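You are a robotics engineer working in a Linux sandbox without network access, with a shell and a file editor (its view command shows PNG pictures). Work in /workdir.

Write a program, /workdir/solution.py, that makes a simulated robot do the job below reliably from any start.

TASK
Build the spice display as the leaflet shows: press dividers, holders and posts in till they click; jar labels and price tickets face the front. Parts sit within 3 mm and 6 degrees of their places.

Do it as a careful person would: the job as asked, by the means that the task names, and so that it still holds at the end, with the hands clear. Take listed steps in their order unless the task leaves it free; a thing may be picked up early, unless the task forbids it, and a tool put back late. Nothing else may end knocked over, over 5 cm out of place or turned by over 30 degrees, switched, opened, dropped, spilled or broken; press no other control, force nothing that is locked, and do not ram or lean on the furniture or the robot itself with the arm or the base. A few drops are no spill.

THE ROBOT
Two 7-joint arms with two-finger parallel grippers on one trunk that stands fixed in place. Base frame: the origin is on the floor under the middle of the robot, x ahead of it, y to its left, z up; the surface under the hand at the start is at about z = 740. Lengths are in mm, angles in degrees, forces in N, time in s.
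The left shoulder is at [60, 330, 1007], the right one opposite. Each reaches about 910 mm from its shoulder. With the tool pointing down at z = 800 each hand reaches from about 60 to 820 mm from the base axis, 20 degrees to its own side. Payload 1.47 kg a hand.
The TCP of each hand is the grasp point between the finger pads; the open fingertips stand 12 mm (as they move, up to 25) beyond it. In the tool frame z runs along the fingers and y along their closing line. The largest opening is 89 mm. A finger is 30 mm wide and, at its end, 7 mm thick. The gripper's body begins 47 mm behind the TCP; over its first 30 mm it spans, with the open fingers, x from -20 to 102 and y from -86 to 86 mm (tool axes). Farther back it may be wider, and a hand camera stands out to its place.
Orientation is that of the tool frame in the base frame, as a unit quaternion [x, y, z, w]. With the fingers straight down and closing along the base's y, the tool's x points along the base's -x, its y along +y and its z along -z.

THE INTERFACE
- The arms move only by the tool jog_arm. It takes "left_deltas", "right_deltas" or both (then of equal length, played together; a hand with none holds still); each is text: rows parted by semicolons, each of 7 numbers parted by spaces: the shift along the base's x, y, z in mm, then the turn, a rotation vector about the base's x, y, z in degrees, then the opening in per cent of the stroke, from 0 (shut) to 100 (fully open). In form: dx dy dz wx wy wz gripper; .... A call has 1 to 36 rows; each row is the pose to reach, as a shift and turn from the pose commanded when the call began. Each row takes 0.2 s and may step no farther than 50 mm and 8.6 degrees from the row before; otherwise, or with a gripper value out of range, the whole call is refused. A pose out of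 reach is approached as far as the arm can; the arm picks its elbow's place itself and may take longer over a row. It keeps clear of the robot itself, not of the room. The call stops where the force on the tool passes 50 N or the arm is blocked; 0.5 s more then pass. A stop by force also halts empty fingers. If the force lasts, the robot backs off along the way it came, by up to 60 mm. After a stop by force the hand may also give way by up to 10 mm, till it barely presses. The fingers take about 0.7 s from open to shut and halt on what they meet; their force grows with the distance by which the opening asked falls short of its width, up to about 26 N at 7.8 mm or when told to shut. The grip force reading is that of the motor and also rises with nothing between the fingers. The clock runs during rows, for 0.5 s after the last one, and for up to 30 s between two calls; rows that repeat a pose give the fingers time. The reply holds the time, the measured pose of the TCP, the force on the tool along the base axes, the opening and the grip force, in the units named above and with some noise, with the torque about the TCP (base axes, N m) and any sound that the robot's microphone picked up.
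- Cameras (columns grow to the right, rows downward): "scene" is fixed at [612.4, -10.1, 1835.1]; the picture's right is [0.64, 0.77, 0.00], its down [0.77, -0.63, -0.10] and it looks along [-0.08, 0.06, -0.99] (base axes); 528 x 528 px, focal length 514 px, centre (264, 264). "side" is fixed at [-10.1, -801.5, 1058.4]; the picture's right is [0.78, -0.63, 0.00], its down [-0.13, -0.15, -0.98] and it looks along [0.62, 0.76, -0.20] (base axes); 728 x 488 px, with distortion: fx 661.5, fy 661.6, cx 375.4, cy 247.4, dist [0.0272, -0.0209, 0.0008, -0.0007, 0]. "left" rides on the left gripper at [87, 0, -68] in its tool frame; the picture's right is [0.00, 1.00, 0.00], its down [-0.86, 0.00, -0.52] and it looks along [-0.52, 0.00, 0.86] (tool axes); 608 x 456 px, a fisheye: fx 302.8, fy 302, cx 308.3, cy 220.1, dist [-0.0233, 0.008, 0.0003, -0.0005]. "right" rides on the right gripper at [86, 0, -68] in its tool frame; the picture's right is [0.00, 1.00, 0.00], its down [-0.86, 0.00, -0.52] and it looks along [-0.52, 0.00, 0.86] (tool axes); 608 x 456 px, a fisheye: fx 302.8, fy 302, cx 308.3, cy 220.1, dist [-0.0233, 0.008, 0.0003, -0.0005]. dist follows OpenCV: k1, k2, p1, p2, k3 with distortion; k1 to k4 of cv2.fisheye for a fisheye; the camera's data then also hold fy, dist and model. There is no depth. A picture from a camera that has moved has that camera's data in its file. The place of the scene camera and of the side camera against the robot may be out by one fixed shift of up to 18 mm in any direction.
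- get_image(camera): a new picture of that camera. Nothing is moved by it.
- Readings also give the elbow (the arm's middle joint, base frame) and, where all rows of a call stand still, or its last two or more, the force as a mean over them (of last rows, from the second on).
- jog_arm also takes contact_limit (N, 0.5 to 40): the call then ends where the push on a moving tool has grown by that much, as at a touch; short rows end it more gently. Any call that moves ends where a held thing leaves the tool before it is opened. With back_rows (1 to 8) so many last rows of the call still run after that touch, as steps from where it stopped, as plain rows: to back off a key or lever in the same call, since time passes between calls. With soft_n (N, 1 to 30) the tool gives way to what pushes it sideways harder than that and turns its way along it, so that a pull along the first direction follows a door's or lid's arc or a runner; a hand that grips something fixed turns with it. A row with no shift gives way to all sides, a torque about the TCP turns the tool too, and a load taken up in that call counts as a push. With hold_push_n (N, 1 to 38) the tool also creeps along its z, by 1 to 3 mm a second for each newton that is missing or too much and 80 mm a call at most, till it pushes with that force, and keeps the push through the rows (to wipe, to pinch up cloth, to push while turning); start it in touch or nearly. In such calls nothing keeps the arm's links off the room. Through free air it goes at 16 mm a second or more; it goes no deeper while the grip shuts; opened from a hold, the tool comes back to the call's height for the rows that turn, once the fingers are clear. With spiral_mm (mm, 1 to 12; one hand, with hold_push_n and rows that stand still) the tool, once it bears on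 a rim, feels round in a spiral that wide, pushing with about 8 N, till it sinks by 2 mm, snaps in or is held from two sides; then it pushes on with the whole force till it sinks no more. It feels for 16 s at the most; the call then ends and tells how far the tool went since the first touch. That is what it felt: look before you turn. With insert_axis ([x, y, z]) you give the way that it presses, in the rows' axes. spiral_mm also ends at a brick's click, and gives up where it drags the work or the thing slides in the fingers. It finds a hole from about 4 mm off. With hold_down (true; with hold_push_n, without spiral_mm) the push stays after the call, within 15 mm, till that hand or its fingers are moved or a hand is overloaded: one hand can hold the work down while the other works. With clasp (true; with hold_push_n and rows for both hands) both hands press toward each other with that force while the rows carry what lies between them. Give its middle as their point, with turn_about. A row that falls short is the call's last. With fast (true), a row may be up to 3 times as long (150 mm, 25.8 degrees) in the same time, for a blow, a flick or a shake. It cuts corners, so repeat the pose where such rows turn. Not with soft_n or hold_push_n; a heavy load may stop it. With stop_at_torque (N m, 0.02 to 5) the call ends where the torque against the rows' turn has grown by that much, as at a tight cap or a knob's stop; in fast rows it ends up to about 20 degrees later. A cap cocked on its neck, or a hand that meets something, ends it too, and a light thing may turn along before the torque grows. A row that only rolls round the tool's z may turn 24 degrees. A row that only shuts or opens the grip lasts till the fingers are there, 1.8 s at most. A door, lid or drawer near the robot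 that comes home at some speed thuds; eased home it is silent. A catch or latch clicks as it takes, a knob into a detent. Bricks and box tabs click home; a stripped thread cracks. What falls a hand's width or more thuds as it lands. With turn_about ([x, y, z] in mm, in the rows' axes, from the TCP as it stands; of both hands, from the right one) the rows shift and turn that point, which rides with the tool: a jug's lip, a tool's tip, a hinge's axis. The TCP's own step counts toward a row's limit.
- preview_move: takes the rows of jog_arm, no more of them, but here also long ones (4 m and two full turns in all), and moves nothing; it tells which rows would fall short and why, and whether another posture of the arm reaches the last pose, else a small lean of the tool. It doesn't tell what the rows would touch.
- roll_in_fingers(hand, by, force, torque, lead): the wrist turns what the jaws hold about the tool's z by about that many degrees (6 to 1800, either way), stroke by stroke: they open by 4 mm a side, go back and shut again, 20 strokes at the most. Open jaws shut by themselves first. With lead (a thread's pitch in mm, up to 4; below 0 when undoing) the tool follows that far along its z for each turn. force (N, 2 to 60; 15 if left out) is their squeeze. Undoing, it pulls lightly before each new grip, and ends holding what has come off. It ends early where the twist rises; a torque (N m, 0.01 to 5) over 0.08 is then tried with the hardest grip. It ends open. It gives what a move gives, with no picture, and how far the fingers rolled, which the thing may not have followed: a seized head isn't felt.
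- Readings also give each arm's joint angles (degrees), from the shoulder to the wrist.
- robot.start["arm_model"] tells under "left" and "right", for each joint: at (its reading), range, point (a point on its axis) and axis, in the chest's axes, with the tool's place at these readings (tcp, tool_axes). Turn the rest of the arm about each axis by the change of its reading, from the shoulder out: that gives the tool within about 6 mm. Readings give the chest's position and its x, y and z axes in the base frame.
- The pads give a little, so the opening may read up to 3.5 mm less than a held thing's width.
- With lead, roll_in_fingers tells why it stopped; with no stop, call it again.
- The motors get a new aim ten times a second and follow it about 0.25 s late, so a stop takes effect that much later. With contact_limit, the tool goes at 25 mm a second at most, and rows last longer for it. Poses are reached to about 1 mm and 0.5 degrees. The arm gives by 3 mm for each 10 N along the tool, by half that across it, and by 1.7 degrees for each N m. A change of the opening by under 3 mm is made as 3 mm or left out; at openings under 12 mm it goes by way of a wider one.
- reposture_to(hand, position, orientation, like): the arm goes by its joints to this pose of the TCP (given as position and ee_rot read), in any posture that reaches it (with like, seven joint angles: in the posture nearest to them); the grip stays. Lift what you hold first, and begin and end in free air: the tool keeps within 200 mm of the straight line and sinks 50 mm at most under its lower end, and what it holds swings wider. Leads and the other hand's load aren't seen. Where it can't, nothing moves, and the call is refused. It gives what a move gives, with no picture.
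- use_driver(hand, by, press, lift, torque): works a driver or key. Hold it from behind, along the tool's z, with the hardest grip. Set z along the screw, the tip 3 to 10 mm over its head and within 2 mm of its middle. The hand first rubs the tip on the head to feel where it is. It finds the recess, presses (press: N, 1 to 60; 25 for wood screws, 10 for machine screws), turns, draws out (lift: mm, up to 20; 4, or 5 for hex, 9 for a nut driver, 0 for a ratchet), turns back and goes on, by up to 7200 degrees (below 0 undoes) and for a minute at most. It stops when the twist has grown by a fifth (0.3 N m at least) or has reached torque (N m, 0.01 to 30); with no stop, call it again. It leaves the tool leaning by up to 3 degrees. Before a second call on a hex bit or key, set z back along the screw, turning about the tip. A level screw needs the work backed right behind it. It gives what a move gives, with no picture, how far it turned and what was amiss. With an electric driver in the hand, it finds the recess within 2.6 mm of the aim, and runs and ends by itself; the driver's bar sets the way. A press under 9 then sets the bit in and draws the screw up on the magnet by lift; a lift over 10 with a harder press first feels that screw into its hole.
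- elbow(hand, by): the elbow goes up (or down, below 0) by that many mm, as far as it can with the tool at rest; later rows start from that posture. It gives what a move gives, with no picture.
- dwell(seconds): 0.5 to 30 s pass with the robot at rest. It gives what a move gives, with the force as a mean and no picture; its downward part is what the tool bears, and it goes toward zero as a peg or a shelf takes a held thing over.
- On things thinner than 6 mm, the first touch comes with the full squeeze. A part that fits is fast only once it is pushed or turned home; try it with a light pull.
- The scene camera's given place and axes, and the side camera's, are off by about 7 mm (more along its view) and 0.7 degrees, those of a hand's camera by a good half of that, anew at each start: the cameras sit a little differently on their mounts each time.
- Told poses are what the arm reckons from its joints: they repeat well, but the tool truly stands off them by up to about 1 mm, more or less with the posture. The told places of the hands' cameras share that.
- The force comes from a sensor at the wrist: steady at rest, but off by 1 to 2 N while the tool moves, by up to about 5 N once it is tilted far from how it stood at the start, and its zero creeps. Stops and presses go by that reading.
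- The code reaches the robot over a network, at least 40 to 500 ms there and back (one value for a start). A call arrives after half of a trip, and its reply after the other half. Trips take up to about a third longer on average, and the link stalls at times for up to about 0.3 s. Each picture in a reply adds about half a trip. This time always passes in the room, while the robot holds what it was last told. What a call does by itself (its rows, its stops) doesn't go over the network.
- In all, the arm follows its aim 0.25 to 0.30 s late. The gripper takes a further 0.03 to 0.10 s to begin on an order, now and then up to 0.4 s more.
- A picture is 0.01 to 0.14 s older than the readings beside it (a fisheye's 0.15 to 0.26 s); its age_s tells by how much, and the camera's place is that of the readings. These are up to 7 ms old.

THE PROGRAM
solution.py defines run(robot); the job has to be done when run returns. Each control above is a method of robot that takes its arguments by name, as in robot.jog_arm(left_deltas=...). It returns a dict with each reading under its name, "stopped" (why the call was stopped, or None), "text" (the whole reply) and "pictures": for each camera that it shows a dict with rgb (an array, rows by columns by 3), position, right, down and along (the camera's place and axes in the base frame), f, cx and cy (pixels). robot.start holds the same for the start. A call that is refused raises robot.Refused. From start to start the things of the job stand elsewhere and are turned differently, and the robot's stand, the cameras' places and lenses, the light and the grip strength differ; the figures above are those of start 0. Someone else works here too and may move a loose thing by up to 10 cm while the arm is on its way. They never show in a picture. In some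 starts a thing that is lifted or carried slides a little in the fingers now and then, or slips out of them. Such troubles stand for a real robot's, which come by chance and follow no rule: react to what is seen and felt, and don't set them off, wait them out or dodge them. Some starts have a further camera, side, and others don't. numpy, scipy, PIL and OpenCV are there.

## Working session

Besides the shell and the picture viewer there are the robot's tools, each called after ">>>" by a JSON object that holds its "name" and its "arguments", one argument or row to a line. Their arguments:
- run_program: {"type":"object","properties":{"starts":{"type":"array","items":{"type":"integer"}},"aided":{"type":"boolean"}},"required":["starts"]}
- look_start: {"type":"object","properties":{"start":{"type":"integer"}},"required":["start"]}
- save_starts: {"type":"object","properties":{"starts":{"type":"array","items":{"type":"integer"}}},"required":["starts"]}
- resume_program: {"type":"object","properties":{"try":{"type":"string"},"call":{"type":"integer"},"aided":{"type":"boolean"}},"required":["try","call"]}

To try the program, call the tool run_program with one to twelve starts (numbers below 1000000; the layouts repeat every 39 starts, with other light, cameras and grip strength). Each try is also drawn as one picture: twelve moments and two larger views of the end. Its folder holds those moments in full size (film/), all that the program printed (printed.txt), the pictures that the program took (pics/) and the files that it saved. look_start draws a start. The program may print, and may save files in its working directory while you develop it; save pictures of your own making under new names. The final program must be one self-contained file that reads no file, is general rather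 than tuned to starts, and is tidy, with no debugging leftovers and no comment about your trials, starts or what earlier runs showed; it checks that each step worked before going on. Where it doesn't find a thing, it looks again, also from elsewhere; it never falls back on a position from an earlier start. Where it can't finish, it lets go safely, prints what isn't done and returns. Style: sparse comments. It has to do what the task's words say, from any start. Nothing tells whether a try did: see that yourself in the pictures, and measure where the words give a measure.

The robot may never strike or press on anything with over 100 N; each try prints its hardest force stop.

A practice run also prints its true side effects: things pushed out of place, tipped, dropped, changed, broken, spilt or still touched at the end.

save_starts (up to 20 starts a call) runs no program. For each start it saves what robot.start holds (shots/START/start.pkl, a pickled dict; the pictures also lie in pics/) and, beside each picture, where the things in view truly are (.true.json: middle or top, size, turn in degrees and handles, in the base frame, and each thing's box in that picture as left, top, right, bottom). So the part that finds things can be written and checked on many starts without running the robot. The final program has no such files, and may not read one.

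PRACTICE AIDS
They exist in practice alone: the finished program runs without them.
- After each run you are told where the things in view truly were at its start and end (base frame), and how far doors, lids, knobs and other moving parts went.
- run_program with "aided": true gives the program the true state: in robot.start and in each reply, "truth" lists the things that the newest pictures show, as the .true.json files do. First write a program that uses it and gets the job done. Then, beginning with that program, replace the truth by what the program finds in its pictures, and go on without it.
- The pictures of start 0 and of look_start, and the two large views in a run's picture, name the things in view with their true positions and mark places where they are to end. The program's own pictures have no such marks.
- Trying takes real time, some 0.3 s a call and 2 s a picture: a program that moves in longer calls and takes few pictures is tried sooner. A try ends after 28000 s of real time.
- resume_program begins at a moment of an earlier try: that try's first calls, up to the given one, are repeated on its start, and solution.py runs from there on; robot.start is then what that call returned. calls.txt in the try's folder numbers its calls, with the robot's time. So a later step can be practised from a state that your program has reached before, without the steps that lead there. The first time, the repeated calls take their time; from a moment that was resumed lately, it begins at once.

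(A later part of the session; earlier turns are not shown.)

```bash
cd /workdir
mkdir -p src; cat > src/a_shapes.py <<'E'
"""Builds the spice display: dividers, posts, holders, tickets, back jars, front jars, sign.

Lengths are in mm. A pose is a 4x4 matrix. A part's frame has its origin in the middle of the face
it stands on, z up, and -x to the front of the finished display.
"""
import itertools

import cv2
import numpy as np
from scipy import ndimage
from scipy.optimize import least_squares
from scipy.spatial.transform import Rotation

X, Y, Z = np.eye(3)
RNG = np.random.default_rng(0)


class Trouble(Exception):
    """A step did not work; the part has to be looked for and tried again."""


# ---------------------------------------------------------------- geometry

def unit(v):
    v = np.asarray(v, float)
    return v / (np.linalg.norm(v, axis=-1, keepdims=True) + 1e-12)


def norm(v):
    return np.linalg.norm(v, axis=-1)


def turn(axis, degrees):
    return Rotation.from_rotvec(np.radians(degrees) * np.asarray(axis, float)).as_matrix()


def rotvec(R):
    return Rotation.from_matrix(R[:3, :3]).as_rotvec(degrees=True)


def pose(p=(0, 0, 0), R=None):
    T = np.eye(4)
    T[:3, 3] = p
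    if R is not None:
        T[:3, :3] = R
    return T


def flat(x, y, z, yaw=0.0):
    return pose((x, y, z), turn(Z, yaw))


def inv(T):
    return pose(-T[:3, :3].T @ T[:3, 3], T[:3, :3].T)


def moved(T, points):
    return np.asarray(points, float) @ T[:3, :3].T + T[:3, 3]


def shifted(T, d):
    return pose(T[:3, 3] + d, T[:3, :3])


def yaw_of(T):
    return np.degrees(np.arctan2(T[1, 0] - T[0, 1], T[0, 0] + T[1, 1]))


def angle(a, b):
    return np.degrees(np.arccos(np.clip(unit(a) @ unit(b), -1, 1)))


def wrap(degrees):
    return (degrees + 180) % 360 - 180


def heading(degrees):
    a = np.radians(degrees)
    return np.stack([np.cos(a), np.sin(a), np.zeros_like(a)], -1)


def tool_axes(yaw, pitch=0.0):
    """Fingers down, camera looking toward the heading yaw; pitch swings the fingers that way."""
    return turn(Z, yaw) @ turn(Y, 180 - pitch)


# ---------------------------------------------------------------- shapes

class Prism:
    """A convex outline drawn out along one axis, with samples of its edges and faces."""

    def __init__(self, outline, lo, hi, axis=2, seen=True):
        a = np.asarray(outline, float)
        order = np.roll([0, 1, 2], axis + 1)
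        lift = lambda q, h: np.c_[q, np.broadcast_to(h, len(q))][:, order]
        side = np.roll(a, -1, 0) - a
        out = lift(unit(side[:, ::-1] * [1, -1]), 0)
        up = np.eye(3)[axis]
        self.seen = seen
        self.corners = np.r_[lift(a, lo), lift(a, hi)]
        self.normals = np.r_[out, [up, -up]]
        self.offsets = (self.corners @ self.normals.T).max(0)
        self.lines = []
        n = len(a)
        for i in range(n):
            j = (i + 1) % n
            self.lines.append((self.corners[i], self.corners[j], out[i], -up))
            self.lines.append((self.corners[n + i], self.corners[n + j], out[i], up))
            self.lines.append((self.corners[i], self.corners[n + i], out[i], out[i - 1]))
        self.plan = a, lo, hi, lift, out, up

    def skin(self, step):
        """Points on the faces with their normals and areas."""
        a, lo, hi, lift, out, up = self.plan
        ticks = lambda p, q: p + (q - p) * (np.arange(m := max(1, round((q - p) / step))) + .5) / m
        run = np.r_[0, np.cumsum(norm(np.roll(a, -1, 0) - a))]
        s, h = [g.ravel() for g in np.meshgrid(ticks(0, max(run[-1], 6 * step)), ticks(lo, hi))]
        s = s * run[-1] / max(run[-1], 6 * step)
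        ring = np.stack([np.interp(s, run, np.r_[a[:, k], a[0, k]]) for k in (0, 1)], 1)
        parts = [(lift(ring, h), out[np.searchsorted(run, s) - 1], run[-1] * (hi - lo))]
        grid = np.stack(np.meshgrid(*map(ticks, a.min(0), a.max(0))), -1).reshape(-1, 2)
        grid = grid[(lift(grid, lo) @ out.T <= self.offsets[:-2]).all(1)]
        area = cv2.contourArea(a.astype(np.float32))
        parts += [(lift(grid, h), np.tile(n, (len(grid), 1)), area) for h, n in ((hi, up), (lo, -up))]
        return np.concatenate([np.c_[p, n, np.full(len(p), w / len(p))] for p, n, w in parts])


def box(x, y, z, seen=True):
    x, y, z = [(-v, v) if np.isscalar(v) else sorted(v) for v in (x, y, z)]
    return Prism([(x[0], y[0]), (x[1], y[0]), (x[1], y[1]), (x[0], y[1])], *z, seen=seen)


def rod(radius, lo, hi, x=0, y=0, seen=True):
    n = 32 if radius > 12 else 16
    return Prism(heading(np.arange(n) * 360 / n)[:, :2] * radius * 1.004 + (x, y), lo, hi, seen=seen)


class Shape:
    """A union of prisms."""

    def __init__(self, prisms, step=4.0, marks=()):
        self.normals = np.concatenate([p.normals for p in prisms])
        self.offsets = np.concatenate([p.offsets for p in prisms])
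        self.first = np.cumsum([0] + [len(p.offsets) for p in prisms[:-1]])
        self.corners = np.concatenate([p.corners for p in prisms])
        self.lo, self.hi = self.corners.min(0), self.corners.max(0)
        self.centre, self.radius = (self.lo + self.hi) / 2, norm(self.hi - self.lo) / 2
        edges, rims = [], []
        for lines, seen in [(p.lines, p.seen) for p in prisms] + [(marks, True)]:
            for a, b, n1, n2 in lines:
                length = norm(b - a)
                m = max(1, round(length / step))
                points = a + (b - a) * ((np.arange(m) + .5) / m)[:, None]
                rims.append(points)
                if seen:
                    edges.append(np.c_[points, np.tile(np.r_[(b - a) / length, n1, n2, length / m], (m, 1))])
        edges = np.concatenate(edges)
        self.edges = edges[self.distance(edges[:, :3]) > -.2]
        skin = np.concatenate([p.skin(step) for p in prisms])
        self.skin = skin[self.distance(skin[:, :3] + .3 * skin[:, 3:6]) > 0]
        points = np.concatenate([self.corners] + rims + [self.skin[:, :3]])
        self.points = points[np.unique(np.round(points / (.8 * step)), axis=0, return_index=True)[1]]

    def distance(self, points):
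        """Negative inside; outside, never more than the true distance."""
        return np.maximum.reduceat(points @ self.normals.T - self.offsets, self.first, axis=1).min(1)

    def hides(self, eye, points, grow=0.0, short=1.0):
        """Whether the line from the eye to a little short of each point passes through the shape."""
        d = points - eye
        slope = d @ self.normals.T
        slope[abs(slope) < 1e-9] = 1e-9
        t = (self.offsets + grow - self.normals @ eye) / slope
        enter = np.maximum.reduceat(np.where(slope < 0, t, 0), self.first, axis=1)
        leave = np.minimum.reduceat(np.where(slope > 0, t, (1 - short / norm(d))[:, None]), self.first, axis=1)
        return (np.maximum(enter, 0) < leave).any(1)


def circle_marks(holes):
    return [(a, b, Z, Z) for x, y, r in holes
            for ring in [heading(np.arange(13) * 30) * r * 1.02 + (x, y, 0)] for a, b in zip(ring, ring[1:])]


def divider_outline():
    arc = heading(np.linspace(0, 90, 5))[:, :2] * 10
    return np.r_[[(0, -50)], arc[::-1] * (1, -1) + (30, -40), arc + (30, 40), [(0, 50)]]


# The kit, and its places as the leaflet's plan shows them.
TABLE_TO_MAT, TABLE_TO_BASE = 12, 18
LANES = {'red': 58, 'yellow': 0, 'green': -58}
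DIVIDER_PLACES = [(-8, y, 0) for y in (87, 29, -29, -87)]
POST_PLACES = [(68, y, 0) for y in (80, -80)]
HOLDER_X, JAR_ROWS, SIGN_PLACE, TICKET_Z = -70, (21, -31), (68, 0, 115), 4
HOLES = np.array([(HOLDER_X, y + d, 3.7) for y in LANES.values() for d in (-16, 16)]
                 + [(x + d, y, 3.7) for x, y, _ in DIVIDER_PLACES for d in (-34, 34)]
                 + [(x, y, 4.7) for x, y, _ in POST_PLACES])
MAT_DIVIDERS = [(-80, y, 0) for y in (78, 26, -26, -78)]
MAT_POSTS = [(117, y, 10) for y in (60, -60)]
MAT_HOLDERS = [(15, y, 0) for y in (82, 0, -82)]
MAT_TICKETS = [(-100, y, 0) for y in (80, 0, -80)]

SHAPES = {
    'base': Shape([box(85, 110, (-16, 0)), box((48, 54), 100, (0, 24))], 6, circle_marks(HOLES)),
    'parts mat': Shape([box(145, 120, (-12, 0))] + [rod(10.5, 0, 34, x, y) for x, y, _ in MAT_POSTS], 8),
    'jar mat': Shape([box(145, 120, (-12, 0))] + [box((x - 1.5, x + 1.5), 105, (0, 14)) for x in (-104, -96)], 8),
    'divider': Shape([Prism(divider_outline(), -2.5, 2.5, axis=1), box(50, 4.5, (0, 2))]
                     + [rod(3.3, -8, 0, x, 0) for x in (-34, 34)]),
    'post': Shape([rod(6.5, 0, 115), rod(3.7, 115, 133), rod(4.3, -10, 0)]),
    'holder': Shape([box(5, 24, (4, 20)), box(6, 24, (0, 4)), box(6, (24, 26), (0, 20)), box(6, (-26, -24), (0, 20))]
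                    + [rod(3.3, -8, 0, 0, y) for y in (-16, 16)], 3),
    'ticket': Shape([box(1, 22, (0, 36))], 3),
    'jar': Shape([rod(22.5, 0, 66), rod(23, 66, 84)], 5),
    'sign': Shape([box(6, 74, (0, 55)), rod(9, 0, 55, 0, 80), rod(9, 0, 55, 0, -80)], 5),
}


class Thing:
    """A part or fixture, and where it is believed to be (None while that is unknown)."""

    def __init__(self, kind, where=None, colour=None, shape=None):
        self.kind, self.pose, self.colour = kind, where, colour
        self.shape = shape or SHAPES[kind]
        self.placed = False

    def __str__(self):
        return f'{self.colour} {self.kind}' if self.colour else self.kind

    @property
    def centre(self):
        return moved(self.pose, self.shape.centre)

    def distance(self, points, within=40.0):
        """The least distance of the points from the thing, if it is under within."""
        q = moved(inv(self.pose), points)
        q = q[((q > self.shape.lo - within) & (q < self.shape.hi + within)).all(1)]
        return min(self.shape.distance(q).min(), within) if len(q) else within


def fingertip(gap):
    """How far the fingertips stand beyond the TCP at this opening."""
    return np.interp(gap, [0, 13, 30, 49, 70, 89], [25, 25, 24, 22, 18, 12])


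GRIPPERS = {}


def gripper(gap):
    gap = int(round(gap))
    if gap not in GRIPPERS:
        tip, h = fingertip(gap), gap / 2
        knee = np.interp(gap, [0, 49, 89], [-34, -44, -60])
        prisms = [box(28, 52, (-90, -46)), box(37, 52, (-160, -90)), box((76, 113), 14, (-101, -65)),
                  Prism([(-127, 37), (-115, 37), (-88, 85), (-98, 88)], -5, 5, axis=1),
                  box((-60, -33), 22, (-122, -82))]
        for s in (-1, 1):
            link = np.array([(h + 2, tip - 42), (h + 2, -46), (h + 44, knee - 22), (h + 52, knee - 8),
                             (h + 48, knee), (h + 14, tip - 42)]) * (s, 1)
            hull = cv2.convexHull(link.astype(np.float32))[:, 0]
            prisms += [box(16, (s * h, s * (h + 7)), (tip - 11, tip)),
                       box(16, (s * h, s * (h + 13)), (tip - 42, tip - 11)), Prism(hull, -15, 15, axis=0)]
        GRIPPERS[gap] = Shape(prisms, 5)
    return GRIPPERS[gap]
E
python3 -c "
import time; t=time.time()
exec(open('src/a_shapes.py').read())
print(time.time()-t)
for k,s in list(SHAPES.items())+[('g',gripper(20))]: print(k,s.lo,s.hi,len(s.edges),len(s.skin),len(s.points),s.distance(s.centre[None]+[0,0,1.]),s.skin[:,6].sum().round())
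print(time.time()-t)
print(tool_axes(0,20).round(2))
"
```

```text
0.6807141304016113
base [ -85. -110.  -16.] [ 85. 110.  24.] 616 2738 3047 [5.] 97177.0
parts mat [-145. -120.  -12.] [145. 120.  34.] 464 2496 2670 [12.] 156431.0
jar mat [-145. -120.  -12.] [145. 120.  14.] 504 2688 2734 [2.] 165108.0
divider [-50.   -4.5  -8. ] [50.   4.5 40. ] 390 638 711 [-2.5] 9976.0
post [ -6.526  -6.526 -10.   ] [  6.526   6.526 133.   ] 656 352 568 [-6.40060474] 5703.0
holder [ -6. -26.  -8.] [ 6. 26. 20.] 436 439 500 [-3.] 4069.0
ticket [ -1. -22.   0.] [ 1. 22. 36.] 112 402 258 [-1.] 3488.0
jar [-23.092 -23.092   0.   ] [23.092 23.092 84.   ] 672 626 730 [-22.48122298] 15411.0
sign [ -9.036 -89.036   0.   ] [ 9.036 89.036 55.   ] 478 1026 1272 [-6.] 26129.0
g [ -60.  -62. -160.] [113.          62.          24.58823529] 884 3322 3717 [-1.5] 82959.0
0.6983470916748047
[[-0.94  0.    0.34]
 [ 0.    1.    0.  ]
 [-0.34  0.   -0.94]]
```

```bash
cd /workdir && ls -la . dev src runs view | head -150
```

```text
.:
total 48
drwxr-xr-x  9 agent agent 4096 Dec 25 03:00 .
drwxr-xr-x 22 root  root  4096 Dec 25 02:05 ..
drwxr-xr-x  3 agent agent 4096 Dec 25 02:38 dev
drwxr-xr-x  2 agent agent 4096 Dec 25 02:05 pics
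drwxr-xr-x 13 agent agent 4096 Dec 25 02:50 runs
drwxr-xr-x 41 agent agent 4096 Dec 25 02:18 shots
-rw-r--r--  1 agent agent 2287 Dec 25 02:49 solution.py
drwxr-xr-x  2 agent agent 4096 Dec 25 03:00 src
drwxr-xr-x  3 agent agent 4096 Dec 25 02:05 start0
drwxr-xr-x  2 agent agent 4096 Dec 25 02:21 view

dev:
total 72
drwxr-xr-x 3 agent agent 4096 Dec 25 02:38 .
drwxr-xr-x 9 agent agent 4096 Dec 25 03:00 ..
drwxr-xr-x 2 agent agent 4096 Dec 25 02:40 __pycache__
-rw-r--r-- 1 agent agent 1911 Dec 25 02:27 ba1.py
-rw-r--r-- 1 agent agent 1945 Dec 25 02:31 ba2.py
-rw-r--r-- 1 agent agent 2739 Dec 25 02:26 cam.py
-rw-r--r-- 1 agent agent  176 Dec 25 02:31 corr0.npy
-rw-r--r-- 1 agent agent  176 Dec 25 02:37 corr0L.npy
-rw-r--r-- 1 agent agent  406 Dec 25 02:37 g1.py
-rw-r--r-- 1 agent agent 1387 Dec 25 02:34 kin.py
-rw-r--r-- 1 agent agent 1757 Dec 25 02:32 leaf.py
-rw-r--r-- 1 agent agent  716 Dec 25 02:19 lst.py
-rw-r--r-- 1 agent agent  885 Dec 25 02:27 m1.py
-rw-r--r-- 1 agent agent  329 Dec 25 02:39 m2.py
-rw-r--r-- 1 agent agent 1058 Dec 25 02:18 mont.py
-rw-r--r-- 1 agent agent 2124 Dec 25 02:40 rb.py
-rw-r--r-- 1 agent agent  735 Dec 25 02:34 t_kin.py
-rw-r--r-- 1 agent agent 1170 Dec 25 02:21 v.py

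runs:
total 52
drwxr-xr-x 13 agent agent 4096 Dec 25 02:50 .
drwxr-xr-x  9 agent agent 4096 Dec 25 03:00 ..
drwxr-xr-x  4 agent agent 4096 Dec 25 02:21 003_start0
drwxr-xr-x  4 agent agent 4096 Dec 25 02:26 004_start0
drwxr-xr-x  4 agent agent 4096 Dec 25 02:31 005_start0
drwxr-xr-x  4 agent agent 4096 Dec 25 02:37 006_start0
drwxr-xr-x  4 agent agent 4096 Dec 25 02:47 007_start0
drwxr-xr-x  4 agent agent 4096 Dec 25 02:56 008_start0
drwxr-xr-x  4 agent agent 4096 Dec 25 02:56 008_start12
drwxr-xr-x  4 agent agent 4096 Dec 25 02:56 008_start17
drwxr-xr-x  4 agent agent 4096 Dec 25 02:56 008_start22
drwxr-xr-x  4 agent agent 4096 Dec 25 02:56 008_start5
drwxr-xr-x  4 agent agent 4096 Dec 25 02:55 008_start6

src:
total 20
drwxr-xr-x 2 agent agent  4096 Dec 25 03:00 .
drwxr-xr-x 9 agent agent  4096 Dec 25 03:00 ..
-rw-r--r-- 1 agent agent 10703 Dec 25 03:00 a_shapes.py

view:
total 31828
drwxr-xr-x 2 agent agent    4096 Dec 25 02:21 .
drwxr-xr-x 9 agent agent    4096 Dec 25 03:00 ..
-rw-r--r-- 1 agent agent 2525224 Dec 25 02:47 a.png
-rw-r--r-- 1 agent agent 1589091 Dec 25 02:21 b.png
-rw-r--r-- 1 agent agent 2561796 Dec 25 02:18 m_left_0.png
-rw-r--r-- 1 agent agent 2608736 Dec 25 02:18 m_left_12.png
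-rw-r--r-- 1 agent agent 2622752 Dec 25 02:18 m_left_24.png
-rw-r--r-- 1 agent agent  664880 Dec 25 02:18 m_left_36.png
-rw-r--r-- 1 agent agent 2495568 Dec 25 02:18 m_right_0.png
-rw-r--r-- 1 agent agent 2519994 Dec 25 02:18 m_right_12.png
-rw-r--r-- 1 agent agent 2476394 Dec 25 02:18 m_right_24.png
-rw-r--r-- 1 agent agent  656145 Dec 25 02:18 m_right_36.png
-rw-r--r-- 1 agent agent 3624207 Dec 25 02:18 m_scene_0.png
-rw-r--r-- 1 agent agent 3686539 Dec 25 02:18 m_scene_12.png
-rw-r--r-- 1 agent agent 3586715 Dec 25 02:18 m_scene_24.png
-rw-r--r-- 1 agent agent  935739 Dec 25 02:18 m_scene_36.png
```

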